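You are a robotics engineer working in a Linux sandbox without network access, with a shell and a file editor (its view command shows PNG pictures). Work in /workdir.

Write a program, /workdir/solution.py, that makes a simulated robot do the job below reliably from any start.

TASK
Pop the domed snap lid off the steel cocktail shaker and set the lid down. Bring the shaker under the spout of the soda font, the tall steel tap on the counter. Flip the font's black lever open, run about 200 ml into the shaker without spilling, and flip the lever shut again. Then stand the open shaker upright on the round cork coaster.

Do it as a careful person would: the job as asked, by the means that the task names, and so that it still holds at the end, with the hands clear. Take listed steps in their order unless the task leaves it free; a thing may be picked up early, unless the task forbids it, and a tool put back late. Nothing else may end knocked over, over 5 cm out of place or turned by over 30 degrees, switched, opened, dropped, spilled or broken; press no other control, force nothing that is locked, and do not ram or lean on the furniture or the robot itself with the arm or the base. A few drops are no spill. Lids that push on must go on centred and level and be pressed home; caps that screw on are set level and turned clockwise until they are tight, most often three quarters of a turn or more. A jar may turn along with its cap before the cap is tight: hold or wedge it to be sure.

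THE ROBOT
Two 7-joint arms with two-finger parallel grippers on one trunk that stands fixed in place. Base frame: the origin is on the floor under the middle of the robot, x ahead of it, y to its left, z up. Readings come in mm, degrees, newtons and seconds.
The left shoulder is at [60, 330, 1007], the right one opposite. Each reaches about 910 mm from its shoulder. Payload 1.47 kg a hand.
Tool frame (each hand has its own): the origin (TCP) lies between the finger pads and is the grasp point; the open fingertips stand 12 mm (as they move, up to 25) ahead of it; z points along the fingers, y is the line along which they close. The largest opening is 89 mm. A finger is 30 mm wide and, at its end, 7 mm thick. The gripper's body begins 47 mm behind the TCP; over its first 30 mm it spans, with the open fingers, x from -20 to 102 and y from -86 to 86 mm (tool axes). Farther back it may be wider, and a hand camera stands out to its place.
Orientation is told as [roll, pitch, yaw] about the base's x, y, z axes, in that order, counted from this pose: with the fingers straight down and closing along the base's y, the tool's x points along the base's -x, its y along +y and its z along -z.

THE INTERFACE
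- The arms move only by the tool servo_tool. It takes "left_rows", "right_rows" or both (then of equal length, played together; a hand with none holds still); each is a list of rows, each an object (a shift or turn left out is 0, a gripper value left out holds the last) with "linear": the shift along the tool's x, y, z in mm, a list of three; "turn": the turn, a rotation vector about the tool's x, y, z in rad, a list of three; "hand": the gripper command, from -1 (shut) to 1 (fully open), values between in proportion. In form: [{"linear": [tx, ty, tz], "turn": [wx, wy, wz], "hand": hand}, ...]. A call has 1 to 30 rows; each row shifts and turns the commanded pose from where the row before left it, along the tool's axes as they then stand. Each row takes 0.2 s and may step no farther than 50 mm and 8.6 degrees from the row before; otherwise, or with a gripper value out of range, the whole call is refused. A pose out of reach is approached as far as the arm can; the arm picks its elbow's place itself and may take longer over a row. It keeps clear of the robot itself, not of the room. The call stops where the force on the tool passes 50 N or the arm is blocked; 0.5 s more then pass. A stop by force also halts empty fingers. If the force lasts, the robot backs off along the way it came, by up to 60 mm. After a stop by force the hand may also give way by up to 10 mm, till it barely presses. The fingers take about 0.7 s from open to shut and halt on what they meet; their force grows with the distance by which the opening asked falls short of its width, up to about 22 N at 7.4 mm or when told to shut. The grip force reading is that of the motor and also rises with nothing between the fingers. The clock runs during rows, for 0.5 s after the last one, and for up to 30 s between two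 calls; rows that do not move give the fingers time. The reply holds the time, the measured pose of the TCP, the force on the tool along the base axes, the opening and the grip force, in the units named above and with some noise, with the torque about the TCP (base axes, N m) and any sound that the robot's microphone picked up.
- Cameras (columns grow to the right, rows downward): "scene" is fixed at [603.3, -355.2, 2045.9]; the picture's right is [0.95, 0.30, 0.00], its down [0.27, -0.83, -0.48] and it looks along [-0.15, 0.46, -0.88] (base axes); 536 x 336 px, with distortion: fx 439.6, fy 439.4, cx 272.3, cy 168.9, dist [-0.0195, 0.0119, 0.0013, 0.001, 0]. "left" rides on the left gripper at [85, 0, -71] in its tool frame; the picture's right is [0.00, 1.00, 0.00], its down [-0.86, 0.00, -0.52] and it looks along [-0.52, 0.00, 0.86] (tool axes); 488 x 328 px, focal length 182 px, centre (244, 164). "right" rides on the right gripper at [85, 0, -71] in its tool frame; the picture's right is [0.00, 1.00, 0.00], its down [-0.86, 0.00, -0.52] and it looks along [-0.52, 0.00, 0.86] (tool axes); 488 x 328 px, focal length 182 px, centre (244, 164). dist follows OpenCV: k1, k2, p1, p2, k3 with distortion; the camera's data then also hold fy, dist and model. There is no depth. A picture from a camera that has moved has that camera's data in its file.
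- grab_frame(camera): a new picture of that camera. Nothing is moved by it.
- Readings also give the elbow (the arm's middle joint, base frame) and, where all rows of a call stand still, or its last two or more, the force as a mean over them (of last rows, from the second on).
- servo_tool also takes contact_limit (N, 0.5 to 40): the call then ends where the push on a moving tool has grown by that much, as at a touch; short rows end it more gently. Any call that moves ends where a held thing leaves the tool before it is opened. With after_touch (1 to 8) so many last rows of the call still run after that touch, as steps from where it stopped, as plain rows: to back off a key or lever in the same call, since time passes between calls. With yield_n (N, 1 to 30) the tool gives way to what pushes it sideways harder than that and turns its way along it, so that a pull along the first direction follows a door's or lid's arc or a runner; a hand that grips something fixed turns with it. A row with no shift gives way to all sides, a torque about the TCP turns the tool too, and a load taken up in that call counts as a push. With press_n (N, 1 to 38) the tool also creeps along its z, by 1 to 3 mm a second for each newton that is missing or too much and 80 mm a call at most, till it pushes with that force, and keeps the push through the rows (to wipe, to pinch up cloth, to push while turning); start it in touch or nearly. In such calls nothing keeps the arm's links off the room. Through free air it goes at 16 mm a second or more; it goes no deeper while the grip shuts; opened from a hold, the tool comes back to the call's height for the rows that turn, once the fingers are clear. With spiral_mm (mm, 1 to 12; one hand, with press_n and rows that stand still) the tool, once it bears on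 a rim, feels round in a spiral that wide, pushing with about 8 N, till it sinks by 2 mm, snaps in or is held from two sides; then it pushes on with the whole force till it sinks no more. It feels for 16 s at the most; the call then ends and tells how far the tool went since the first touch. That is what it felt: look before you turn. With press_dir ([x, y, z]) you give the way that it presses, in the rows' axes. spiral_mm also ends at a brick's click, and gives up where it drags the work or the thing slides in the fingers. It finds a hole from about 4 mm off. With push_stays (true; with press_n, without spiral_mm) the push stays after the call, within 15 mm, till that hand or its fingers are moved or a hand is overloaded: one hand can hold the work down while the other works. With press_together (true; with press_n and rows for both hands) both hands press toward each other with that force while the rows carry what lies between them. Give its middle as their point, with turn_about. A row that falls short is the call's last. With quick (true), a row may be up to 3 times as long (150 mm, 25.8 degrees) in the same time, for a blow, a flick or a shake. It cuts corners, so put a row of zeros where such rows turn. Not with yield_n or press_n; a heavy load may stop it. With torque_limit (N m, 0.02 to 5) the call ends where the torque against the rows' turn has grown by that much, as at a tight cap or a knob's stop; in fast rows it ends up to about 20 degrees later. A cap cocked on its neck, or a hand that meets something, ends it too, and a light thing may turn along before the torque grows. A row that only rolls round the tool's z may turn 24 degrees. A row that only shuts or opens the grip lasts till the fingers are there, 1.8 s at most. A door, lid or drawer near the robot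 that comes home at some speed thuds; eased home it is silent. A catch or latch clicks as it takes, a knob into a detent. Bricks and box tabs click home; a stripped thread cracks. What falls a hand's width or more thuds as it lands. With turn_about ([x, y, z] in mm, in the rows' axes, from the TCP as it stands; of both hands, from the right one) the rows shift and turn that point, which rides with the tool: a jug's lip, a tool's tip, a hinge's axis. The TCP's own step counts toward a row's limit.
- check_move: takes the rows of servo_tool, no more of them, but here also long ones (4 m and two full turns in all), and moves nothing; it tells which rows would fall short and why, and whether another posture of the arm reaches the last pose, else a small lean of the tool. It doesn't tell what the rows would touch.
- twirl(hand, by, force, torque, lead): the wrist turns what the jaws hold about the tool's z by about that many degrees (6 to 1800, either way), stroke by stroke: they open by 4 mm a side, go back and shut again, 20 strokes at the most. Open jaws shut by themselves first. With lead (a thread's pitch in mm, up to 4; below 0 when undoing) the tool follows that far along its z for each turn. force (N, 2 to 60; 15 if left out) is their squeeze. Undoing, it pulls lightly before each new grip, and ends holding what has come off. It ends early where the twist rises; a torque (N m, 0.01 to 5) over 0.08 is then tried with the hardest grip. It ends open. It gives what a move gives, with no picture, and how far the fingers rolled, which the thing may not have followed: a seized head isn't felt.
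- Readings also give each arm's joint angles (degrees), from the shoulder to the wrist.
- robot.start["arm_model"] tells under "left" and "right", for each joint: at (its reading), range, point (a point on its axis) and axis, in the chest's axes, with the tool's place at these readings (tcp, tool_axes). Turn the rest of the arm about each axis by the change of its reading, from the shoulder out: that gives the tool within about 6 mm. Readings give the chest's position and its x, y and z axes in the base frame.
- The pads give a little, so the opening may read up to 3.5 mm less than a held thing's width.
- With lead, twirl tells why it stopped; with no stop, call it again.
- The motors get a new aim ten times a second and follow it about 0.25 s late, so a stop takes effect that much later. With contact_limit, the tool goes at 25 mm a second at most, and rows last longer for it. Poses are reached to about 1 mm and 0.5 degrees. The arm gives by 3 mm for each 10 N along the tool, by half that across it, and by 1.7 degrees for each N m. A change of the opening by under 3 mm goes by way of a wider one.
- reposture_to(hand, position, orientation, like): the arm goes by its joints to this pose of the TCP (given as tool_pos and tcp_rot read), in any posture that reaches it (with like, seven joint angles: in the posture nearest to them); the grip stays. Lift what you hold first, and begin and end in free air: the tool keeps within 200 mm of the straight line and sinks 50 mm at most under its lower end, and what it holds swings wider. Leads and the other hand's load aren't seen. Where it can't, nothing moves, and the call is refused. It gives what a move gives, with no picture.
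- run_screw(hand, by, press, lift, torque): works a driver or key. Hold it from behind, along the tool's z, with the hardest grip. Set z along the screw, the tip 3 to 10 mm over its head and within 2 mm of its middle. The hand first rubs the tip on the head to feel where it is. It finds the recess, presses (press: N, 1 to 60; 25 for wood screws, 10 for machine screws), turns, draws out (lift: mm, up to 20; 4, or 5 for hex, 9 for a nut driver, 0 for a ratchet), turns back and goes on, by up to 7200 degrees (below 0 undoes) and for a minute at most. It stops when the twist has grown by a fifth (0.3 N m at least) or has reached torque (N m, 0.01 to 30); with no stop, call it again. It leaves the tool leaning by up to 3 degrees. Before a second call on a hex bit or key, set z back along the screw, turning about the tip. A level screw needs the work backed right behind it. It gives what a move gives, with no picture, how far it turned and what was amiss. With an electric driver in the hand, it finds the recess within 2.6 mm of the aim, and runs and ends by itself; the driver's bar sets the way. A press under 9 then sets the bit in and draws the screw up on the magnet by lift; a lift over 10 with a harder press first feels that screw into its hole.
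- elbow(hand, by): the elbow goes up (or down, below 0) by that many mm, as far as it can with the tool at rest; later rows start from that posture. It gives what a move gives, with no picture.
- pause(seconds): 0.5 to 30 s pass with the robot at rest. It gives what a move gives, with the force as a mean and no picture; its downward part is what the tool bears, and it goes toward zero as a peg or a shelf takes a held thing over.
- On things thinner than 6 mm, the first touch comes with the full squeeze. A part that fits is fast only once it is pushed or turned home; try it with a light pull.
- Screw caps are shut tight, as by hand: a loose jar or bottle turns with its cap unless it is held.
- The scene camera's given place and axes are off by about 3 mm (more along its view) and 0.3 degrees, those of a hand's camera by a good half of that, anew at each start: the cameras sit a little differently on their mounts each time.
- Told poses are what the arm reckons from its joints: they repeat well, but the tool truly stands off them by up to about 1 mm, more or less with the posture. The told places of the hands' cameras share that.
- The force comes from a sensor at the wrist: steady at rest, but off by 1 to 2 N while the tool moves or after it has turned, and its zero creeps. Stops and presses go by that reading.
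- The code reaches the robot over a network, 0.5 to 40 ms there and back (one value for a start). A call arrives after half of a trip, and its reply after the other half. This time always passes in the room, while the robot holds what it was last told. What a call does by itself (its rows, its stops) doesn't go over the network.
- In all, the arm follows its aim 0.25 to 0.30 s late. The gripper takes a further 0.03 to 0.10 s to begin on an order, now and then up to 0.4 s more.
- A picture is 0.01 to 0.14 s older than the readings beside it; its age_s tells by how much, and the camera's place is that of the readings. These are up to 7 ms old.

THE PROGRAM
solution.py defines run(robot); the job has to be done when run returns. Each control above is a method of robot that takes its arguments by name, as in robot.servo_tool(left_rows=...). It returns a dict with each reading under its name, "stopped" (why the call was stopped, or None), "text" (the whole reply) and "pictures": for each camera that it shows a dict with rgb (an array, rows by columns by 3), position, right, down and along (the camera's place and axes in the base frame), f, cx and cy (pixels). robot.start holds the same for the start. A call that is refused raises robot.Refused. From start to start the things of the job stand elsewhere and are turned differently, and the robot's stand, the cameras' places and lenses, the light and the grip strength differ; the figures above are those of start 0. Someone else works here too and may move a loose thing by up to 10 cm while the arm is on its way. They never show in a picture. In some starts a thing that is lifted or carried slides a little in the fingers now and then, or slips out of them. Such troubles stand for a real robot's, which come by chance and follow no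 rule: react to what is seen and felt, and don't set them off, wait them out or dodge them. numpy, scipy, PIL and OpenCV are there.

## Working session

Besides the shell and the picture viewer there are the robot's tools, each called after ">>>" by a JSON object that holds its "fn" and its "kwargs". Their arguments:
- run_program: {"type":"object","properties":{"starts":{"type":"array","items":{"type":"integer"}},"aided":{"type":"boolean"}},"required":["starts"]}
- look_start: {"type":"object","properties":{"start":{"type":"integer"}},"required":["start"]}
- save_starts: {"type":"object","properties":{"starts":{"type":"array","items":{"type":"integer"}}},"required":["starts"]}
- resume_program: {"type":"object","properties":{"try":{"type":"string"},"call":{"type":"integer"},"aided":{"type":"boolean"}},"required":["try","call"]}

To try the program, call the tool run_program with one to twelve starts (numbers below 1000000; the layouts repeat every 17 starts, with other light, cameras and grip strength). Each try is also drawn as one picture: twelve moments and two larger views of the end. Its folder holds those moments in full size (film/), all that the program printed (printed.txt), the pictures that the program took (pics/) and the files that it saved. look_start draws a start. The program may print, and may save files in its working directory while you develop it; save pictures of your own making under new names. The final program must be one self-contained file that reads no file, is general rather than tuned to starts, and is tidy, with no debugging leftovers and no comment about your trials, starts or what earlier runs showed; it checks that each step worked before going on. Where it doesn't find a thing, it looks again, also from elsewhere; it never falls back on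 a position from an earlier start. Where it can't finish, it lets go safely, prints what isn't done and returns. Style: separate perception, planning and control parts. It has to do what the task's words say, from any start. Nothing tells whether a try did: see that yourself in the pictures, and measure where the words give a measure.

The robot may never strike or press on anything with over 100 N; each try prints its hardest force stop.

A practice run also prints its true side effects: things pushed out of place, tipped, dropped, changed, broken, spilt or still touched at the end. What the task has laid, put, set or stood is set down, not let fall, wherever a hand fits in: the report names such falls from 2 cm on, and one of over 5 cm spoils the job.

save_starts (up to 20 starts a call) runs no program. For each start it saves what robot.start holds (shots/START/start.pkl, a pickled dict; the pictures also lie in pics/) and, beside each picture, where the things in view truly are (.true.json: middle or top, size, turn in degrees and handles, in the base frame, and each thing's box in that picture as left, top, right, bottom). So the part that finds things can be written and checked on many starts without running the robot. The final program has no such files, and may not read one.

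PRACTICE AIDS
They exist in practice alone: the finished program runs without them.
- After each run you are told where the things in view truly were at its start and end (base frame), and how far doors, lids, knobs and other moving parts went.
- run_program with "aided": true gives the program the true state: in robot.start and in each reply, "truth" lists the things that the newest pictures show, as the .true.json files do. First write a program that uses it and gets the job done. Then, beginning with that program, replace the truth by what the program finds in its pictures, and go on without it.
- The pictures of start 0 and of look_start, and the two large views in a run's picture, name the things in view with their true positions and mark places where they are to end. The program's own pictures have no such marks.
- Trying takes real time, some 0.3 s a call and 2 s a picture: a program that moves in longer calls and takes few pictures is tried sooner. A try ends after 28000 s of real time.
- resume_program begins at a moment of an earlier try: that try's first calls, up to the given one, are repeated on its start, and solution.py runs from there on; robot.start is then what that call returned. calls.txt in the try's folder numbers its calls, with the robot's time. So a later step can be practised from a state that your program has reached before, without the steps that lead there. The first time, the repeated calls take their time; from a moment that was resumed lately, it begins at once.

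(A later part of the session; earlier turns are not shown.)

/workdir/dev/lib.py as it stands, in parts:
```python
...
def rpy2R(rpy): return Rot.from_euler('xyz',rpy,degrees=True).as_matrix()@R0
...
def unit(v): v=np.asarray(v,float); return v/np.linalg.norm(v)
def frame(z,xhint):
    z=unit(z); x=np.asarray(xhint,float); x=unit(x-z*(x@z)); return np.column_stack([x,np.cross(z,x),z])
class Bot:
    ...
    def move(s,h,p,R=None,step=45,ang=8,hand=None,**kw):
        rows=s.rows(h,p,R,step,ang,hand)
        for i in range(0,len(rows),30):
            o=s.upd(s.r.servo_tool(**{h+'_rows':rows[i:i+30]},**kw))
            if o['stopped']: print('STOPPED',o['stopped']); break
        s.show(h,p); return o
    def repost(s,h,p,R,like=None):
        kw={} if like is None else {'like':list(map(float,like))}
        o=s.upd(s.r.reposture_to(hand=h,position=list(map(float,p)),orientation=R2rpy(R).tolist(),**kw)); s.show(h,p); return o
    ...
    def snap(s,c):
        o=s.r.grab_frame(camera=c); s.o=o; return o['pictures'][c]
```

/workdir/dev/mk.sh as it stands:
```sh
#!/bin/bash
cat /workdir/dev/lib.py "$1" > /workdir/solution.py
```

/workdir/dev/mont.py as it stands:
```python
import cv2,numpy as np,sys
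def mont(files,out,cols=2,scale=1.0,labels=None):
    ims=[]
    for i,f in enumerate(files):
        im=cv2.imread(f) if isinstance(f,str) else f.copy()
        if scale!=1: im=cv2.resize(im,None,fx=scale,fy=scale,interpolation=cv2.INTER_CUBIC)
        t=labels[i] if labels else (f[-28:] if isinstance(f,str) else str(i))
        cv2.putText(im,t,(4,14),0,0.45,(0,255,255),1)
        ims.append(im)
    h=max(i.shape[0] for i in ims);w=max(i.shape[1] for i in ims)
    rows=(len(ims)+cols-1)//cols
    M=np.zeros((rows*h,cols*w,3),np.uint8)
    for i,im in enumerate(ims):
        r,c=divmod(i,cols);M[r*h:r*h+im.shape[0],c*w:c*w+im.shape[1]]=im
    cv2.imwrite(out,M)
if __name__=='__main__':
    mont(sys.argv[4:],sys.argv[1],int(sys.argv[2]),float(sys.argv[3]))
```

```bash
cd /workdir; ls -R runs/003_start0 | head -80; cut -c1-700 runs/003_start0/printed.txt; cat runs/003_start0/calls.txt | cut -c1-200
```

```text
runs/003_start0:
calls.txt
film
film.png
pics
printed.txt
solution.py

runs/003_start0/film:
00_0s.png
01_0s.png
02_7s.png
03_7s.png
04_7s.png
05_12s.png
06_12s.png
07_13s.png
08_13s.png
09_13s.png
10_13s.png
11_13s.png

runs/003_start0/pics:
000_left.json
000_left.png
000_right.json
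000_right.png
000_scene.json
000_scene.png
003_right.json
003_right.png
005_right.json
005_right.png
008_right.json
008_right.png
010_right.json
010_right.png
012_right.json
012_right.png
015_left.json
015_left.png
017_left.json
017_left.png
018_scene.json
018_scene.png
dict_keys(['stopped', 'text', 'time', 'left_tool_pos', 'left_tcp_rot', 'left_contact_force', 'left_torque', 'left_width', 'left_gripper_force', 'left_joint angles', 'left_elbow', 'right_tool_pos', 'right_tcp_rot', 'right_contact_force', 'right_torque', 'right_width', 'right_gripper_force', 'right_joint angles', 'right_elbow', 'chest position', 'chest axes', 'truth', 'pictures', 'arm_model'])
t 2.2 right pos [455.7, -233.0, 1318.8] rot [0.2, -0.4, 0.0] F [0.1, 0.1, 0.0] T [-0.01, 0.02, 0.01] w 88.8 0.0 q [172.7, -25.1, -114.9, 22.9, -36.7, 139.4, -154.1] err 63.4
time: 2.2
left_tool_pos: [273.8, 167.2, 1369.9]
left_tcp_rot: [0.0, 0.0, 0.0]
left_contact_force: [0.1, -0.2, 0.2]
left_torque: [0.03, 0.01, -0.01]
left_width: 88.8
left_gripper_force: 0.0
left_joint angles: [35.9, -3.3, 1.2, 42.6, 0.1, 140.7, -142.7]
left_elbow: [88.0, 308.0, 1303.2]
right_tool_pos: [455.7, -233.0, 1318.8]
right_tcp_rot: [0.2, -0.4, 0.0]
right_contact_force: [0.1, 0.1, 0.0]
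right_torque: [-0.01, 0.02, 0.01]
right_width: 88.8
right_gripper_force: 0.0
right_joint angles: [172.7, -25.1, -114.9, 22.9, -36.7, 139.4, -154.1]
right_elbow: [209.1, -301.0, 1262.8]
right hand out of reach, approached as far as the arm can: row 5 (row 5: joint 1 at its end (1 is at the shoulder); short by 22.0 mm and 0.0 degrees)
right joints allow a turn about the tool's z of: [330.0, -20.0]
chest position: [-0.1, -0.1, 1007.0]
chest axes: [[1.0, 0.0001, -0.0001], [-0.0001, 1.0, 0.0], [0.0001, 0.0, 1.0]]
dict_keys(['stopped', 'text', 'time', 'left_tool_pos', 'left_tcp_rot', 'left_contact_force', 'left_torque', 'left_width', 'left_gripper_force', 'left_joint angles', 'left_elbow', 'right_tool_pos', 'right_tcp_rot', 'right_contact_force', 'right_torque', 'right_width', 'right_gripper_force', 'right_joint angles', 'right_elbow', 'right hand out of reach, approached as far as the arm can', "right joints allow a turn about the tool's z of", 'chest position', 'chest axes', 'truth', 'pictures']) []
t 3.2 right pos [456.6, -229.8, 1319.7] rot [0.3, -0.9, 0.0] F [0.1, 0.0, 0.0] T [0.02, 0.01, 0.0] w 88.8 0.1 q [173.2, -25.0, -115.4, 22.9, -36.5, 138.9, -153.9] err 217.9
taken
[{'name': 'cocktail shaker', 'centre': [360.0, 170.0, 975.0], 'size': [88.0, 86.0, 150.0], 'yaw': -90.0, 'tilt': 0, 'foot_top_z': [900.0, 1050.0]}, {'name': 'coaster', 'centre': [330.0, -30.0, 903.0], 'size': [100.0, 100.0, 6.0], 'yaw': -90.0, 'tilt': 0, 'foot_top_z': [900.0, 906.0]}, {'name': 'shaker lid', 'centre': [360.0, 170.0, 1069.0], 'size': [98.0, 98.0, 59.0], 'yaw': -90.0, 'tilt': 0, 'foot_top_z': [1040.0, 1099.0]}, {'name': 'soda font lever', 'centre': [765.0, -20.0, 1246.0], 'handles': [[765.0, -20.0, 1260.0]], 'moves': 'turns', 'axis': [0.0, -1.0, 0.0], 'pivot': [765.0, -20.0, 1168.0], 'now':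 0.0, 'shut_open': [0.0, 40.0]}, {'name': 'guest card', 'centre': [470.0, -100.0, 900.0],
t 4.4 right pos [458.6, -226.1, 1320.5] rot [0.5, -1.5, 0.0] F [0.2, -0.2, 0.0] T [0.03, 0.03, 0.01] w 88.8 0.0 q [173.8, -25.0, -115.8, 22.8, -36.4, 138.3, -153.6] err 251.8
[{'name': 'cocktail shaker', 'centre': [360.0, 170.0, 975.0], 'size': [88.0, 86.0, 150.0], 'yaw': -90.0, 'tilt': 0, 'foot_top_z': [900.0, 1050.0]}, {'name': 'coaster', 'centre': [330.0, -30.0, 903.0], 'size': [100.0, 100.0, 6.0], 'yaw': -90.0, 'tilt': 0, 'foot_top_z': [900.0, 906.0]}, {'name': 'shaker lid', 'centre': [360.0, 170.0, 1069.0], 'size': [98.0, 98.0, 59.0], 'yaw': -90.0, 'tilt': 0, 'foot_top_z': [1040.0, 1099.0]}, {'name': 'soda font lever', 'centre': [765.0, -20.0, 1246.0], 'handles': [[765.0, -20.0, 1260.0]], 'moves': 'turns', 'axis': [0.0, -1.0, 0.0], 'pivot': [765.0, -20.0, 1168.0], 'now': 0.0, 'shut_open': [0.0, 40.0]}, {'name': 'guest card', 'centre': [470.0, -100.0, 900.0],
t 7.3 right pos [618.4, -49.2, 1199.5] rot [-0.1, -40.1, 0.0] F [0.2, -0.3, -0.1] T [0.05, 0.02, -0.01] w 88.8 0.0 q [147.0, -18.1, -100.1, 86.2, -49.0, 64.1, -126.4] err 1.9
[{'name': 'cocktail shaker', 'centre': [360.0, 170.0, 975.0], 'size': [88.0, 86.0, 150.0], 'yaw': -90.0, 'tilt': 0, 'foot_top_z': [900.0, 1050.0]}, {'name': 'coaster', 'centre': [330.0, -30.0, 903.0], 'size': [100.0, 100.0, 6.0], 'yaw': -90.0, 'tilt': 0, 'foot_top_z': [900.0, 906.0]}, {'name': 'soda font lever', 'centre': [765.0, -20.0, 1246.0], 'handles': [[765.0, -20.0, 1260.0]], 'moves': 'turns', 'axis': [0.0, -1.0, 0.0], 'pivot': [765.0, -20.0, 1168.0], 'now': 0.0, 'shut_open': [0.0, 40.0]}, {'name': 'drip tray grate', 'centre': [710.0, -20.0, 911.0], 'size': [136.0, 136.0, 14.0], 'yaw': -90.0, 'tilt': 0, 'foot_top_z': [904.0, 918.0]}, {'name': 'soda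 font drip tray', 'centre': [710.0, -2
t 9.7 right pos [620.9, -249.3, 1199.8] rot [0.1, -40.0, 30.2] F [-0.2, 0.1, -0.2] T [0.06, -0.03, -0.02] w 88.8 0.0 q [101.2, -47.7, -64.6, 100.7, -47.5, 61.0, -172.9] err 1.2
[{'name': 'cocktail shaker', 'centre': [360.0, 170.0, 975.0], 'size': [88.0, 86.0, 150.0], 'yaw': -90.0, 'tilt': 0, 'foot_top_z': [900.0, 1050.0]}, {'name': 'coaster', 'centre': [330.0, -30.0, 903.0], 'size': [100.0, 100.0, 6.0], 'yaw': -90.0, 'tilt': 0, 'foot_top_z': [900.0, 906.0]}, {'name': 'soda font lever', 'centre': [765.0, -20.0, 1246.0], 'handles': [[765.0, -20.0, 1260.0]], 'moves': 'turns', 'axis': [0.0, -1.0, 0.0], 'pivot': [765.0, -20.0, 1168.0], 'now': 0.0, 'shut_open': [0.0, 40.0]}, {'name': 'shaker lid', 'centre': [360.0, 170.0, 1069.0], 'size': [98.0, 98.0, 59.0], 'yaw': -90.0, 'tilt': 0, 'foot_top_z': [1040.0, 1099.0]}, {'name': 'guest card', 'centre': [470.0, -100.0, 900.0],
t 11.0 right pos [650.4, -252.6, 1199.0] rot [0.2, -39.9, 40.4] F [-0.5, 0.1, -0.4] T [0.08, -0.05, -0.04] w 88.8 0.2 q [131.1, -80.7, -45.5, 87.8, -83.3, 94.5, -175.2] err 109.9
[{'name': 'cocktail shaker', 'centre': [360.0, 170.0, 975.0], 'size': [88.0, 86.0, 150.0], 'yaw': -90.0, 'tilt': 0, 'foot_top_z': [900.0, 1050.0]}, {'name': 'coaster', 'centre': [330.0, -30.0, 903.0], 'size': [100.0, 100.0, 6.0], 'yaw': -90.0, 'tilt': 0, 'foot_top_z': [900.0, 906.0]}, {'name': 'soda font lever', 'centre': [765.0, -20.0, 1246.0], 'handles': [[765.0, -20.0, 1260.0]], 'moves': 'turns', 'axis': [0.0, -1.0, 0.0], 'pivot': [765.0, -20.0, 1168.0], 'now': 0.0, 'shut_open': [0.0, 40.0]}, {'name': 'shaker lid', 'centre': [360.0, 170.0, 1069.0], 'size': [98.0, 98.0, 59.0], 'yaw': -90.0, 'tilt': 0, 'foot_top_z': [1040.0, 1099.0]}, {'name': 'drip tray grate', 'centre': [710.0, -20.0, 911
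t 12.4 left pos [299.3, 169.6, 1199.7] rot [0.0, 0.1, 0.0] F [-0.5, 0.3, -0.4] T [-0.05, -0.07, 0.0] w 88.8 0.1 q [35.3, -29.8, -0.9, 105.6, -0.5, 104.4, -145.6] err 0.9
t 13.4 left pos [340.3, 170.9, 1151.4] rot [0.0, 0.0, 0.0] F [-0.5, -0.1, 0.3] T [0.02, -0.06, 0.0] w 88.8 0.1 q [34.8, -27.4, -3.6, 112.4, -1.7, 95.0, -148.5] err 1.7
1 2.2 s servo_tool
2 3.2 s servo_tool
3 3.2 s grab_frame
4 4.4 s servo_tool
5 4.4 s grab_frame
6 7.3 s servo_tool
7 7.3 s grab_frame
8 9.7 s servo_tool
9 9.7 s grab_frame
10 11.0 s servo_tool
11 11.0 s grab_frame
12 12.4 s servo_tool
13 12.4 s grab_frame
14 13.4 s servo_tool
15 13.4 s grab_frame
16 13.4 s grab_frame
```

View /workdir/runs/003_start0/film.png

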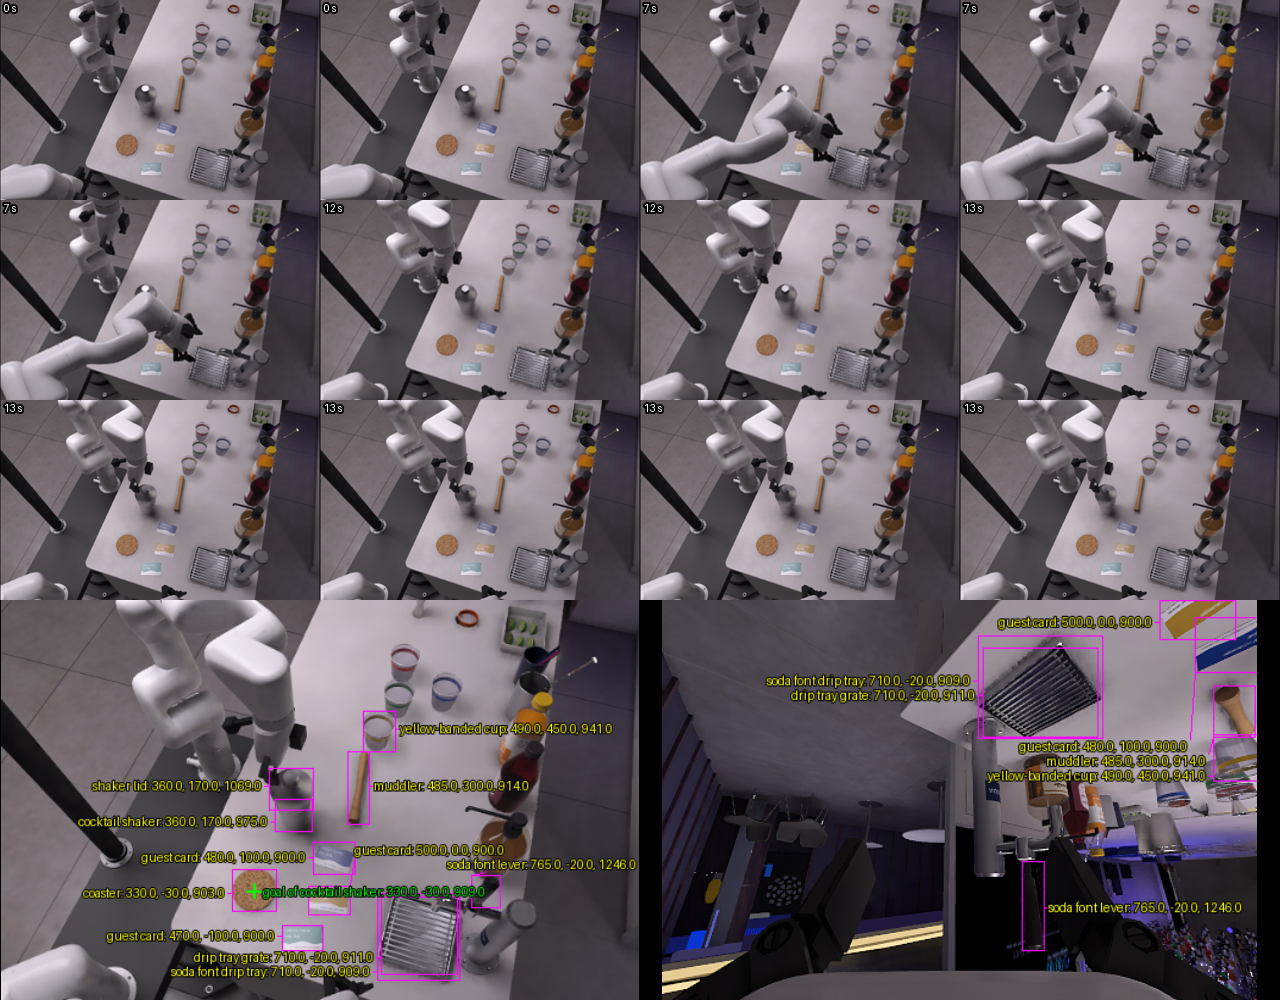

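```bash
cd /workdir; P=runs/003_start0/pics; python3 dev/mont.py view/a.png 2 1.7 $P/003_right.png $P/008_right.png $P/010_right.png $P/012_right.png $P/015_left.png $P/017_left.png
```

```text
(no output)
```

View /workdir/view/a.png

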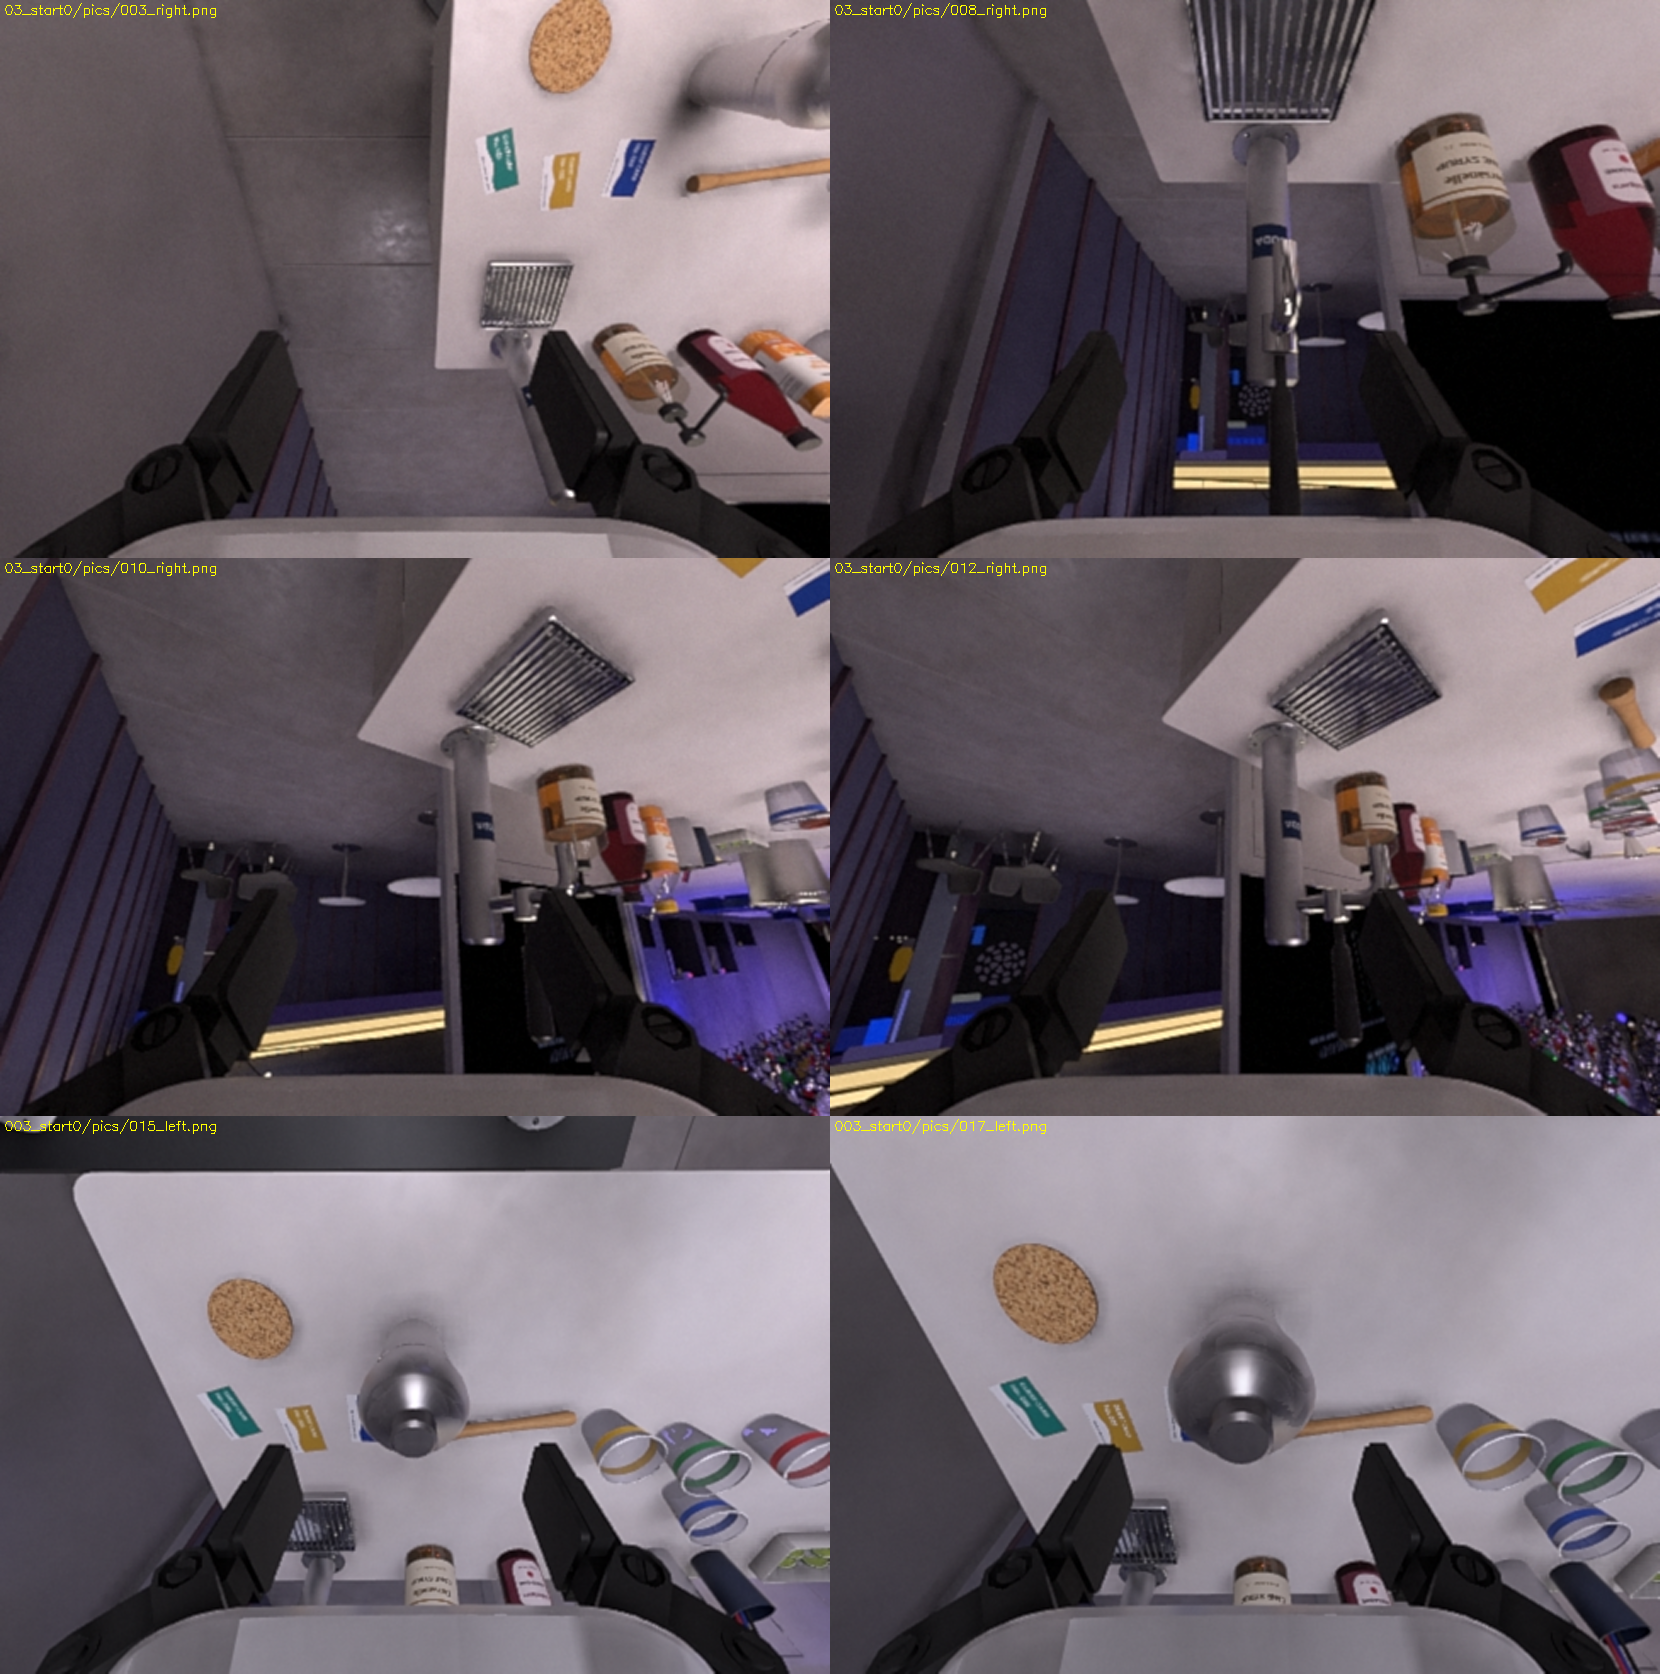

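```bash
cd /workdir; cat >> dev/lib.py <<'E'
class Kin:
    def __init__(s,start,h):
        m=start['arm_model'][h]; c=np.array(start['chest position'])
        s.at=np.radians(m['at']); s.ax=np.array([unit(a) for a in m['axis']]); s.pt=np.array(m['point'])+c
        s.lo,s.hi=np.radians(np.array(m['range']).T); s.p=np.array(m['tcp'])+c; s.R=np.array(m['tool_axes']).T
        u,_,v=np.linalg.svd(s.R); s.R=u@v
    def fk(s,q):
        Rs=Rot.from_rotvec(s.ax*(q-s.at)[:,None]).as_matrix()
        R=np.eye(3);t=np.zeros(3);A=[];P=[]
        for i in range(7):
            A.append(R@s.ax[i]);P.append(R@s.pt[i]+t)
            t=t+R@(s.pt[i]-Rs[i]@s.pt[i]);R=R@Rs[i]
        return R@s.p+t,R@s.R,np.array(A),np.array(P)
    def ik(s,p,R,q,it=60,margin=0.05):
        q=np.array(q,float)
        for _ in range(it):
            a,B,A,P=s.fk(q)
            e=np.r_[p-a,200*Rot.from_matrix(R@B.T).as_rotvec()]
            if np.linalg.norm(e)<0.3: break
            J=np.vstack([np.cross(A,a-P).T,200*A.T])
            d=J.T@np.linalg.solve(J@J.T+100*np.eye(6),e)
            d*=min(1,0.4/np.abs(d).max())
            q=np.clip(q+d,s.lo+margin,s.hi-margin)
        return q,np.linalg.norm(e)
def side(yaw,pitch=0,up=True):
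    y,p=np.radians([yaw,pitch]); return frame([np.cos(y)*np.cos(p),np.sin(y)*np.cos(p),-np.sin(p)],[0,0,1 if up else -1])
E
cat > dev/k1.py <<'E'
from lib import *
np.set_printoptions(precision=0,suppress=True,linewidth=200)
st=pickle.load(open('../shots/0/start.pkl','rb'))
K={h:Kin(st,h) for h in('left','right')}
print(K['right'].fk(np.radians([147.0, -18.1, -100.1, 86.2, -49.0, 64.1, -126.4]))[0])
rng=np.random.default_rng(0)
def sols(h,p,R,n=60,show=6):
    k=K[h];out=[]
    for i in range(n):
        q,e=k.ik(np.array(p,float),R,rng.uniform(k.lo,k.hi))
        if e<1:
            P=k.fk(q)[3]; m=np.degrees(np.minimum(q-k.lo,k.hi-q).min())
            out.append((m,np.degrees(q),P[3],P[4]))
    out.sort(key=lambda o:-(min(o[0],30)+o[2][2]/10))
    print(h,p,len(out))
    for o in out[:show]: print('   m %.0f'%o[0],o[1],'elbow',o[2],'wrist',o[3])
if __name__=='__main__':
    sols('left',[360,170,960],side(-90))
    sols('left',[360,20,960],side(-70))
    sols('left',[810,-70,990],side(-28))
    sols('left',[710,-170,990],side(-37))
    sols('left',[330,-180,970],side(-70))
    sols('right',[865,-70,1230],side(15,0))
    sols('right',[865,-70,1230],side(15,-15))
    sols('right',[865,-70,1230],side(15,0,False))
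    sols('right',[765,-20,1230],side(15,0))
    sols('right',[360,170,1090],rpy2R([0,0,0]))
    sols('right',[460,170,1090],rpy2R([0,0,0]))
E
cd dev; python3 k1.py
```

```text
[ 619.  -50. 1199.]
left [360, 170, 960] 29
   m 25 [  75.  -16.  -92.  153.   67.   84. -150.] elbow [  89.  422. 1288.] wrist [ 322.  417. 1026.]
   m 20 [  41.    2.  -59.  152.   74.   99. -155.] elbow [ 116.  341. 1299.] wrist [ 327.  417. 1029.]
   m 25 [  73.  -43.  -90.  156.   52.   62. -139.] elbow [  50.  537. 1220.] wrist [ 310.  417. 1017.]
   m 26 [ -55.   44.   38.  137. -119.  -69.   16.] elbow [ 222.  502. 1188.] wrist [382. 417. 887.]
   m 38 [ -69.   56.   54.  135. -132.  -57.   29.] elbow [ 194.  558. 1143.] wrist [396. 417. 893.]
   m 39 [ 108.  -60. -123.  134. -136.  -54.   33.] elbow [ 187.  570. 1128.] wrist [401. 417. 896.]
left [360, 20, 960] 36
   m 12 [ 142.   30. -113.  169.  142.   90. -144.] elbow [ -12.  213. 1271.] wrist [ 234.  237. 1022.]
   m 19 [-31.  43.  47. 162. -54. -71. -28.] elbow [ 274.  413. 1197.] wrist [242. 240. 893.]
   m 12 [ -41.  -34.   71.  169.  145.   93. -141.] elbow [ -23.  193. 1258.] wrist [ 231.  236. 1019.]
   m 25 [105. -70. -87. 156. 134.  20. 149.] elbow [ 183.  581. 1110.] wrist [ 313.  265. 1025.]
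   m 28 [-73.  82.  89. 153. 145.  12. 129.] elbow [ 193.  593. 1049.] wrist [ 331.  272. 1008.]
   m 17 [-45.  56.  58. 164. -53. -59. -40.] elbow [ 274.  481. 1148.] wrist [230. 235. 902.]
left [810, -70, 990] 13
   m 51 [ 30.  67.  -4.  63.   0. -40.   4.] elbow [ 313.  189. 1073.] wrist [594.  50. 914.]
   m 31 [-138.  -71.  144.   63.    2.  -39.   32.] elbow [ 296.  156. 1061.] wrist [611.  82. 926.]
   m 46 [ 13.  72.  37.  63.  -2. -40. -34.] elbow [ 336.  232. 1060.] wrist [572.   9. 927.]
   m 46 [ 44.  72. -40.  63.   2. -39.  36.] elbow [ 293.  153. 1058.] wrist [613.  86. 929.]
   m 43 [  9.  75.  49.  63.  -2. -39. -45.] elbow [ 341.  243. 1049.] wrist [567.  -2. 937.]
   m 39 [-131.  -77.  124.   63.    2.  -39.   52.] elbow [ 286.  139. 1043.] wrist [620.  99. 943.]
left [710, -170, 990] 11
   m 49 [ 30.  61.  15.  76.   1. -46. -13.] elbow [ 296.  177. 1104.] wrist [502. -35. 916.]
   m 49 [ 56.  65. -36.  76.   3. -46.  30.] elbow [ 244.  112. 1091.] wrist [536.   9. 924.]
   m 49 [ 18.  67.  40.  76.  -1. -46. -35.] elbow [ 320.  209. 1086.] wrist [486. -57. 928.]
   m 49 [ 15.  69.  47.  76.  -1. -46. -42.] elbow [ 326.  218. 1078.] wrist [482. -62. 934.]
   m 45 [-118.  -71.  128.   77.    3.  -45.   46.] elbow [ 229.   94. 1072.] wrist [546.  22. 937.]
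   m 41 [-115.  -75.  120.   77.    3.  -45.   55.] elbow [ 222.   86. 1058.] wrist [550.  28. 946.]
left [330, -180, 970] 22
   m 18 [-156.  -40. -144.  139.  -16.  -77.  -19.] elbow [ 250.  214. 1204.] wrist [222.  44. 898.]
   m 18 [-156.  -40. -144.  139.  -16.  -77.  -19.] elbow [ 250.  213. 1204.] wrist [222.  43. 898.]
   m 25 [  0.  61.  65. 141. -15. -70. -49.] elbow [ 327.  280. 1129.] wrist [191.  32. 920.]
   m 15 [ 44.  35.  13. 138. -15. -80.  -5.] elbow [ 202.  177. 1219.] wrist [239.  50. 894.]
   m 13 [ 61.  34.  -5. 137. -14. -82.   5.] elbow [ 166.  152. 1220.] wrist [252.  54. 894.]
   m 11 [156. -45. -99. 139. 164.  47. 146.] elbow [ 274.  370. 1210.] wrist [ 286.   66. 1033.]
right [865, -70, 1230] 26
   m 61 [ 26.  47. -20.  58. -11. -15.  26.] elbow [ 291. -237. 1169.] wrist [ 635. -166. 1161.]
   m 46 [ 22.  51. -27.  43. -70. -11.  90.] elbow [ 306. -257. 1157.] wrist [ 646. -207. 1230.]
   m 45 [ 21.  51. -26.  42. -70. -11.  90.] elbow [ 307. -258. 1157.] wrist [ 646. -207. 1230.]
   m 44 [ 19.  50. -20.  41. -79.  -9.  94.] elbow [ 309. -264. 1156.] wrist [ 646. -207. 1235.]
   m 45 [ 26.  51.  -1.  42.  70. -11. -69.] elbow [ 295. -216. 1148.] wrist [ 608.  -66. 1202.]
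   m 46 [ 26.  51.  -1.  43.  70. -11. -68.] elbow [ 295. -216. 1148.] wrist [ 608.  -66. 1202.]
right [865, -70, 1230] 27
   m 47 [  8.  64.  48.  44.   6. -33. -50.] elbow [ 331. -253. 1102.] wrist [ 632.  -72. 1119.]
   m 48 [ 38.  70. -75.  51.   4. -29.  64.] elbow [ 312. -198. 1095.] wrist [ 661. -196. 1134.]
   m 47 [  5.  69.  66.  44.   3. -33. -66.] elbow [ 335. -256. 1094.] wrist [ 625.  -63. 1136.]
   m 47 [ 38.  71. -77.  52.   4. -29.  67.] elbow [ 312. -198. 1093.] wrist [ 660. -197. 1137.]
   m 47 [ 38.  71. -77.  52.   4. -29.  67.] elbow [ 312. -197. 1093.] wrist [ 660. -198. 1138.]
   m 46 [  4.  72.  79.  44.   2. -33. -77.] elbow [ 337. -257. 1089.] wrist [ 620.  -59. 1149.]
right [865, -70, 1230] 37
   m 46 [ 22.  51. -27.  43. -68. -11. -91.] elbow [ 306. -257. 1157.] wrist [ 646. -207. 1229.]
   m 45 [ 21.  51. -26.  42. -70. -11. -90.] elbow [ 307. -258. 1157.] wrist [ 646. -207. 1230.]
   m 45 [ 21.  51. -26.  42. -70. -11. -90.] elbow [ 307. -258. 1157.] wrist [ 646. -207. 1230.]
   m 43 [ 13.  50.  -4.  40. -92.  -4. -85.] elbow [ 311. -274. 1157.] wrist [ 646. -207. 1237.]
   m 43 [ 14.  50.  -7.  40. -89.  -5. -85.] elbow [ 311. -272. 1156.] wrist [ 646. -207. 1236.]
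   m 46 [ 26.  51.   0.  43.  67. -12. 113.] elbow [ 295. -217. 1149.] wrist [ 609.  -66. 1200.]
right [765, -20, 1230] 39
   m 41 [   4.   26.   24.   75. -134.   16.  125.] elbow [ 227. -296. 1251.] wrist [ 543. -144. 1273.]
   m 71 [ 56.  34. -41.  89.  11. -24.  11.] elbow [ 199. -188. 1228.] wrist [ 531.  -98. 1155.]
   m 62 [ 19.  33.  23.  79.  44. -33. -52.] elbow [ 242. -247. 1227.] wrist [ 511.  -26. 1183.]
   m 61 [ 18.  33.  24.  79.  44. -34. -53.] elbow [ 244. -249. 1226.] wrist [ 511.  -25. 1185.]
   m 61 [ 17.  33.  26.  79.  45. -34. -55.] elbow [ 245. -251. 1226.] wrist [ 511.  -24. 1186.]
   m 71 [ 58.  35. -47.  89.   5. -24.  21.] elbow [ 196. -181. 1226.] wrist [ 534. -110. 1159.]
right [360, 170, 1090] 10
   m 52 [  66.   24.  -10.   65.    4.   91. -123.] elbow [ 136. -182. 1254.] wrist [ 318.  106. 1337.]
   m 67 [  21.   36.   64.   64.  -33.   97. -104.] elbow [ 221. -216. 1229.] wrist [ 342.   96. 1337.]
   m 63 [ 18.  55.  97.  61. -61. 111. -93.] elbow [ 270. -208. 1179.] wrist [ 356.   94. 1337.]
   m 61 [ 18.  57.  99.  61. -64. 113. -93.] elbow [ 273. -205. 1174.] wrist [ 356.   94. 1337.]
   m 57 [ 19.  61. 106.  61. -71. 117. -91.] elbow [ 279. -199. 1160.] wrist [ 358.   94. 1337.]
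   m 56 [ 20.  62. 108.  60. -72. 118. -91.] elbow [ 280. -197. 1157.] wrist [ 359.   94. 1337.]
right [460, 170, 1090] 0
```

```bash
cd /workdir/dev; cat > k2.py <<'E'
from k1 import *
def track(h,q,way,show=True):
    k=K[h];q=np.radians(q); p0,Ra=k.fk(q)[:2]
    for p,R in way:
        p=np.array(p,float); rv=Rot.from_matrix(Ra.T@R).as_rotvec(); n=30;worst=0;wz=1e9
        for i in range(1,n+1):
            q,e=k.ik(p0+(p-p0)*i/n,Ra@Rot.from_rotvec(rv*i/n).as_matrix(),q,margin=0.0);worst=max(worst,e); wz=min(wz,k.fk(q)[3][4][2])
        P=k.fk(q)[3]; print('   ',p,np.degrees(q),'elbow',P[3],'wrist',P[4],'err %.0f minwz %.0f'%(worst,wz)); p0,Ra=p,R
if __name__=='__main__':
  for sh,tr,co in [((360,170),(710,-20),(330,-30)),((360,20),(710,-170),(330,-180)),((460,120),(810,-70),(430,-80))]:
    for y0,y1 in [(-90,-55),(-90,-45)]:
        print(sh,y0,y1)
        q,e=K['left'].ik(np.array([sh[0],sh[1]+100,1050.]),side(y0),np.radians([60,0,-75,152,70,90,-150]))
        track('left',np.degrees(q),[((*sh,960),side(y0)),((*tr,990),side(y1)),((*co,970),side(-80))])
E
python3 k2.py
```

```text
[ 619.  -50. 1199.]
(360, 170) -90 -55
    [360. 170. 960.] [  74.  -20.  -91.  154.   65.   80. -149.] elbow [  82.  443. 1281.] wrist [ 320.  417. 1025.] err 0 minwz 1025
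    [710. -20. 990.] [ 156.  -50. -121.   95.  120.   28. -169.] elbow [ 299.  386. 1174.] wrist [ 557.  174. 1065.] err 0 minwz 1026
    [330. -30. 970.] [ 107.  -33.  -76.  158.  122.   46. -175.] elbow [ 152.  460. 1259.] wrist [ 281.  212. 1046.] err 0 minwz 1046
(360, 170) -90 -45
    [360. 170. 960.] [  74.  -20.  -91.  154.   65.   80. -149.] elbow [  82.  443. 1281.] wrist [ 320.  417. 1025.] err 0 minwz 1025
    [710. -20. 990.] [ 171.  -37. -141.  100.  146.   37. -175.] elbow [ 271.  330. 1217.] wrist [ 531.  150. 1066.] err 0 minwz 1026
    [330. -30. 970.] [ 161.   16. -129.  163.  132.   81. -151.] elbow [  27.  275. 1298.] wrist [ 251.  207. 1036.] err 0 minwz 1036
(360, 20) -90 -55
    [360.  20. 960.] [  77.   -0.  -64.  154.  102.   84. -154.] elbow [ 111.  319. 1300.] wrist [ 327.  267. 1028.] err 0 minwz 1028
    [ 710. -170.  990.] [  64.   55.  -46.   81.  158.   51. -128.] elbow [ 206.  112. 1147.] wrist [ 519.   -2. 1037.] err 0 minwz 1029
    [ 330. -180.  970.] [  98.   11.  -45.  141.  150.   65. -158.] elbow [  85.  236. 1288.] wrist [ 259.   58. 1040.] err 0 minwz 1037
(360, 20) -90 -45
    [360.  20. 960.] [  77.   -0.  -64.  154.  102.   84. -154.] elbow [ 111.  319. 1300.] wrist [ 327.  267. 1028.] err 0 minwz 1028
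    [ 710. -170.  990.] [  68.   54.  -46.   80.  170.   39. -136.] elbow [ 192.  104. 1149.] wrist [ 498.  -33. 1045.] err 0 minwz 1029
    [ 330. -180.  970.] [  99.   11.  -46.  141.  150.   65. -158.] elbow [  84.  235. 1288.] wrist [ 259.   58. 1040.] err 0 minwz 1040
(460, 120) -90 -55
    [460. 120. 960.] [  56.   31.  -67.  136.   99.  118. -148.] elbow [ 194.  215. 1247.] wrist [ 420.  367. 1025.] err 0 minwz 1025
    [810. -70. 990.] [  48.   64.  -48.   67.  151.   58. -117.] elbow [ 276.  150. 1105.] wrist [ 613.   93. 1024.] err 0 minwz 1024
    [430. -80. 970.] [  85.   14.  -55.  141.  130.   79. -149.] elbow [ 112.  233. 1283.] wrist [ 349.  156. 1035.] err 0 minwz 1025
(460, 120) -90 -45
    [460. 120. 960.] [  56.   31.  -67.  136.   99.  118. -148.] elbow [ 194.  215. 1247.] wrist [ 420.  367. 1025.] err 0 minwz 1025
    [810. -70. 990.] [  53.   62.  -48.   70.  159.   46. -122.] elbow [ 257.  134. 1114.] wrist [ 590.   59. 1031.] err 0 minwz 1025
    [430. -80. 970.] [  86.   15.  -57.  141.  130.   79. -149.] elbow [ 111.  231. 1283.] wrist [ 348.  156. 1035.] err 0 minwz 1031
```

```bash
cd /workdir; cat > dev/e2.py <<'E'
def goq(b,h,p,R,seed):
    k=Kin(b.r.start,h); q,e=k.ik(np.array(p,float),R,np.radians(seed)); print('plan',np.degrees(q).round(),e)
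    return b.repost(h,p,R,np.degrees(q))
def run(robot):
    b=Bot(robot)
    goq(b,'left',[340,300,1200],side(-90),[60,10,-65,135,75,90,-150]); b.snap('left')
    b.move('left',[340,320,1080]); b.snap('left')
    b.move('left',[360,320,965]); b.snap('left')
    b.move('left',[360,260,965]); b.snap('left')
    goq(b,'right',[560,-250,1230],side(30),[20,20,20,90,-134,16,125]); b.snap('right')
    b.move('right',[680,-250,1200],side(60)); b.snap('right')
    b.move('right',[750,-230,1150],side(80)); b.snap('right')
    b.move('right',[620,-130,1200],side(30)); b.snap('right')
    b.move('right',[600,-20,1200],side(0)); b.snap('right')
    b.move('right',[620,-20,1100],side(0)); b.snap('right')
    b.snap('scene')
    for i in range(10):
        o=robot.pause(seconds=3); print(o['time'],o['left_contact_force'],o['right_contact_force'],o['left_torque'])
    print(o['text'])
E
dev/mk.sh dev/e2.py
```

```text
(no output)
```

>>> {"fn": "run_program", "kwargs": {"starts": [0]}}

```text
start 0: the program ran to its end; ended at 55 s after 31 calls; force stops 0; side effects: none; picture: runs/004_start0/film.png
truly, at the start (base frame, mm): cocktail shaker middle [360.0, 170.0, 975.0], turned -90.0 degrees; coaster middle [330.0, -30.0, 903.0], turned -90.0 degrees; shaker lid middle [360.0, 170.0, 1069.0], turned -90.0 degrees; guest card middle [470.0, -100.0, 900.0], turned 17.0 degrees
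truly, at the end (base frame, mm): cocktail shaker middle [360.0, 170.0, 975.0], turned -90.0 degrees; coaster middle [330.0, -30.0, 903.0], turned -90.0 degrees; shaker lid middle [360.0, 170.0, 1069.0], turned -90.0 degrees; muddler middle [485.0, 300.0, 914.0], turned -82.0 degrees; soda font lever middle [765.0, -20.0, 1246.0], turned to 0.0 degrees (shut 0.0, open 40.0); drip tray grate middle [710.0, -20.0, 911.0], turned -90.0 degrees; guest card middle [480.0, 100.0, 900.0], turned -1.0 degrees; soda font drip tray middle [710.0, -20.0, 909.0], turned -90.0 degrees; yellow-banded cup middle [490.0, 450.0, 941.0], turned -90.0 degrees; guest card middle [500.0, 0.0, 900.0], turned 8.0 degrees; guest card middle [470.0, -100.0, 900.0], turned 17.0 degrees; syrup pump middle [811.0, 200.0, 1115.0], slid to -0.0 (shut 0.0, open 20.0); syrup pump bottle middle [830.0, 200.0, 991.0], turned -90.0 degrees; green-banded cup middle [515.0, 570.0, 941.0], turned -90.0 degrees
truly, parts that move: soda font lever turns from 0 (shut) to 40 (open) degrees: 0 at the start, 0 to 0 on the way, 0 at the end; syrup pump slides from 0 (shut) to 20 (open) mm: -0 at the start, -0 to -0 on the way, -0 at the end
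0.4, 76.6, -134.4] err 0.8
plan [  76.  -50.  -58.  121. -172.   -2.  131.] 0.28357948436979097
t 12.0 right pos [560.4, -250.3, 1230.0] rot [-154.8, 89.9, 55.4] F [1.3, 0.6, 0.5] T [-0.04, 0.01, 0.02] w 88.8 0.0 q [76.8, -52.1, -60.2, 121.5, -164.5, -1.2, 121.4] err 0.5
t 13.3 right pos [679.1, -249.7, 1200.0] rot [-6.8, 90.0, -127.0] F [1.3, 0.3, 1.2] T [-0.16, 0.03, 0.14] w 88.8 0.0 q [133.2, -61.5, -102.5, 57.2, -154.2, -51.4, 97.4] err 0.9
t 14.5 right pos [695.0, -245.9, 1187.8] rot [-14.2, 89.8, -130.3] F [1.0, 0.3, 0.9] T [-0.14, 0.01, 0.13] w 88.8 0.0 q [151.9, -67.3, -111.1, 27.1, -156.3, -67.0, 102.2] err 68.6
t 16.3 right pos [621.6, -131.7, 1199.7] rot [-58.3, 89.9, 151.3] F [1.5, 0.4, 0.3] T [-0.03, 0.0, -0.01] w 88.8 0.1 q [107.5, -60.0, -72.4, 119.8, -148.3, 22.1, 93.1] err 2.4
t 18.5 right pos [599.0, -19.3, 1199.6] rot [126.7, 89.6, -52.9] F [1.2, 0.6, 0.4] T [0.02, 0.01, -0.1] w 88.8 0.0 q [132.6, -33.8, -75.1, 119.6, -130.1, 71.8, 107.2] err 1.3
t 19.7 right pos [618.7, -18.7, 1100.2] rot [-39.2, 89.9, 140.7] F [1.0, 0.5, 0.5] T [0.01, 0.01, -0.08] w 88.8 0.0 q [144.3, -35.4, -92.1, 123.2, -138.4, 75.5, 118.8] err 1.8
23.2 [-1.6, -0.3, 1.7] [1.2, 0.6, 0.5] [0.26, 0.02, 0.23]
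26.8 [-1.5, -0.4, 1.7] [1.5, 0.5, 0.6] [0.24, 0.02, 0.22]
30.3 [-1.4, -0.3, 1.9] [1.1, 0.6, 0.6] [0.27, 0.02, 0.21]
33.8 [-1.4, -0.1, 1.9] [1.2, 0.5, 0.5] [0.28, 0.02, 0.2]
37.3 [-1.4, -0.3, 1.7] [1.3, 0.5, 0.3] [0.25, 0.02, 0.2]
40.9 [-1.6, -0.3, 1.9] [1.4, 0.5, 0.3] [0.28, 0.02, 0.23]
44.4 [-1.6, -0.2, 1.6] [1.4, 0.4, 0.6] [0.24, 0.01, 0.24]
47.9 [-1.6, -0.2, 1.7] [1.5, 0.5, 0.7] [0.25, 0.02, 0.22]
51.4 [-1.5, -0.3, 1.8] [1.4, 0.5, 0.5] [0.26, 0.02, 0.22]
54.9 [-1.6, -0.2, 1.8] [1.3, 0.5, 0.2] [0.27, 0.02, 0.23]
time: 54.9
left_tool_pos: [359.6, 260.3, 965.3]
left_tcp_rot: [-75.7, 90.0, 14.3]
left_contact_force: [-1.6, -0.2, 1.8]
left_mean force: [-1.44, -0.25, 1.77]
left_torque: [0.27, 0.02, 0.23]
left_width: 88.8
left_gripper_force: 0.0
left_joint angles: [64.3, -40.8, -96.3, 148.0, 40.4, 76.6, -134.4]
left_elbow: [21.9, 528.9, 1225.1]
right_tool_pos: [619.6, -19.9, 1099.9]
right_tcp_rot: [-17.0, 89.8, 162.7]
right_contact_force: [1.3, 0.5, 0.2]
right_mean force: [1.35, 0.59, 0.48]
right_torque: [0.02, -0.02, -0.1]
right_width: 88.8
right_gripper_force: 0.0
right_joint angles: [144.2, -35.5, -92.1, 123.2, -138.4, 75.4, 118.7]
right_elbow: [230.0, -388.0, 1244.9]
chest position: [-0.2, -0.1, 1007.0]
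chest axes: [[1.0, 0.0, 0.0], [0.0, 1.0, 0.0], [0.0, 0.0, 1.0]]
```

```bash
cd /workdir; P=runs/004_start0/pics; head -8 runs/004_start0/printed.txt; ls $P | grep png; python3 dev/mont.py view/a.png 2 1.7 $(ls $P/*left.png | tail -4);  python3 dev/mont.py view/b.png 2 1.7 $(ls $P/*right.png | tail -6)
```

```text
plan [  33.  -46.  -57.  135.   51.   95. -103.] 0.0022789286803302014
solution.py:68: UserWarning: Gimbal lock detected. Setting third angle to zero since it is not possible to uniquely determine all angles.
  return b.repost(h,p,R,np.degrees(q))
t 2.6 left pos [339.7, 300.1, 1200.2] rot [172.9, 90.0, -97.0] F [-1.0, -0.4, 1.8] T [0.28, 0.02, 0.14] w 88.8 0.0 q [32.6, -45.9, -57.1, 135.1, 50.9, 94.7, -102.6] err 0.4
t 3.8 left pos [339.9, 319.3, 1079.0] rot [-154.8, 89.9, -64.8] F [-1.3, 0.0, 1.9] T [0.28, 0.02, 0.18] w 88.8 0.0 q [40.2, -40.7, -76.1, 141.1, 41.4, 93.8, -119.6] err 1.2
t 5.1 left pos [360.6, 320.3, 965.3] rot [-136.4, 90.0, -46.5] F [-1.3, -0.5, 1.5] T [0.23, 0.01, 0.19] w 88.8 0.1 q [64.3, -42.6, -102.8, 140.3, 33.6, 84.1, -131.8] err 0.7
t 6.1 left pos [360.4, 260.7, 965.2] rot [-104.3, 90.0, -14.3] F [-1.6, 0.0, 1.7] T [0.25, 0.02, 0.23] w 88.8 0.0 q [64.5, -40.8, -96.4, 147.9, 40.4, 76.6, -134.4] err 0.8
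plan [  76.  -50.  -58.  121. -172.   -2.  131.] 0.28357948436979097
000_left.png
000_right.png
000_scene.png
002_left.png
004_left.png
007_left.png
009_left.png
012_right.png
014_right.png
016_right.png
018_right.png
021_right.png
023_right.png
024_scene.png
```

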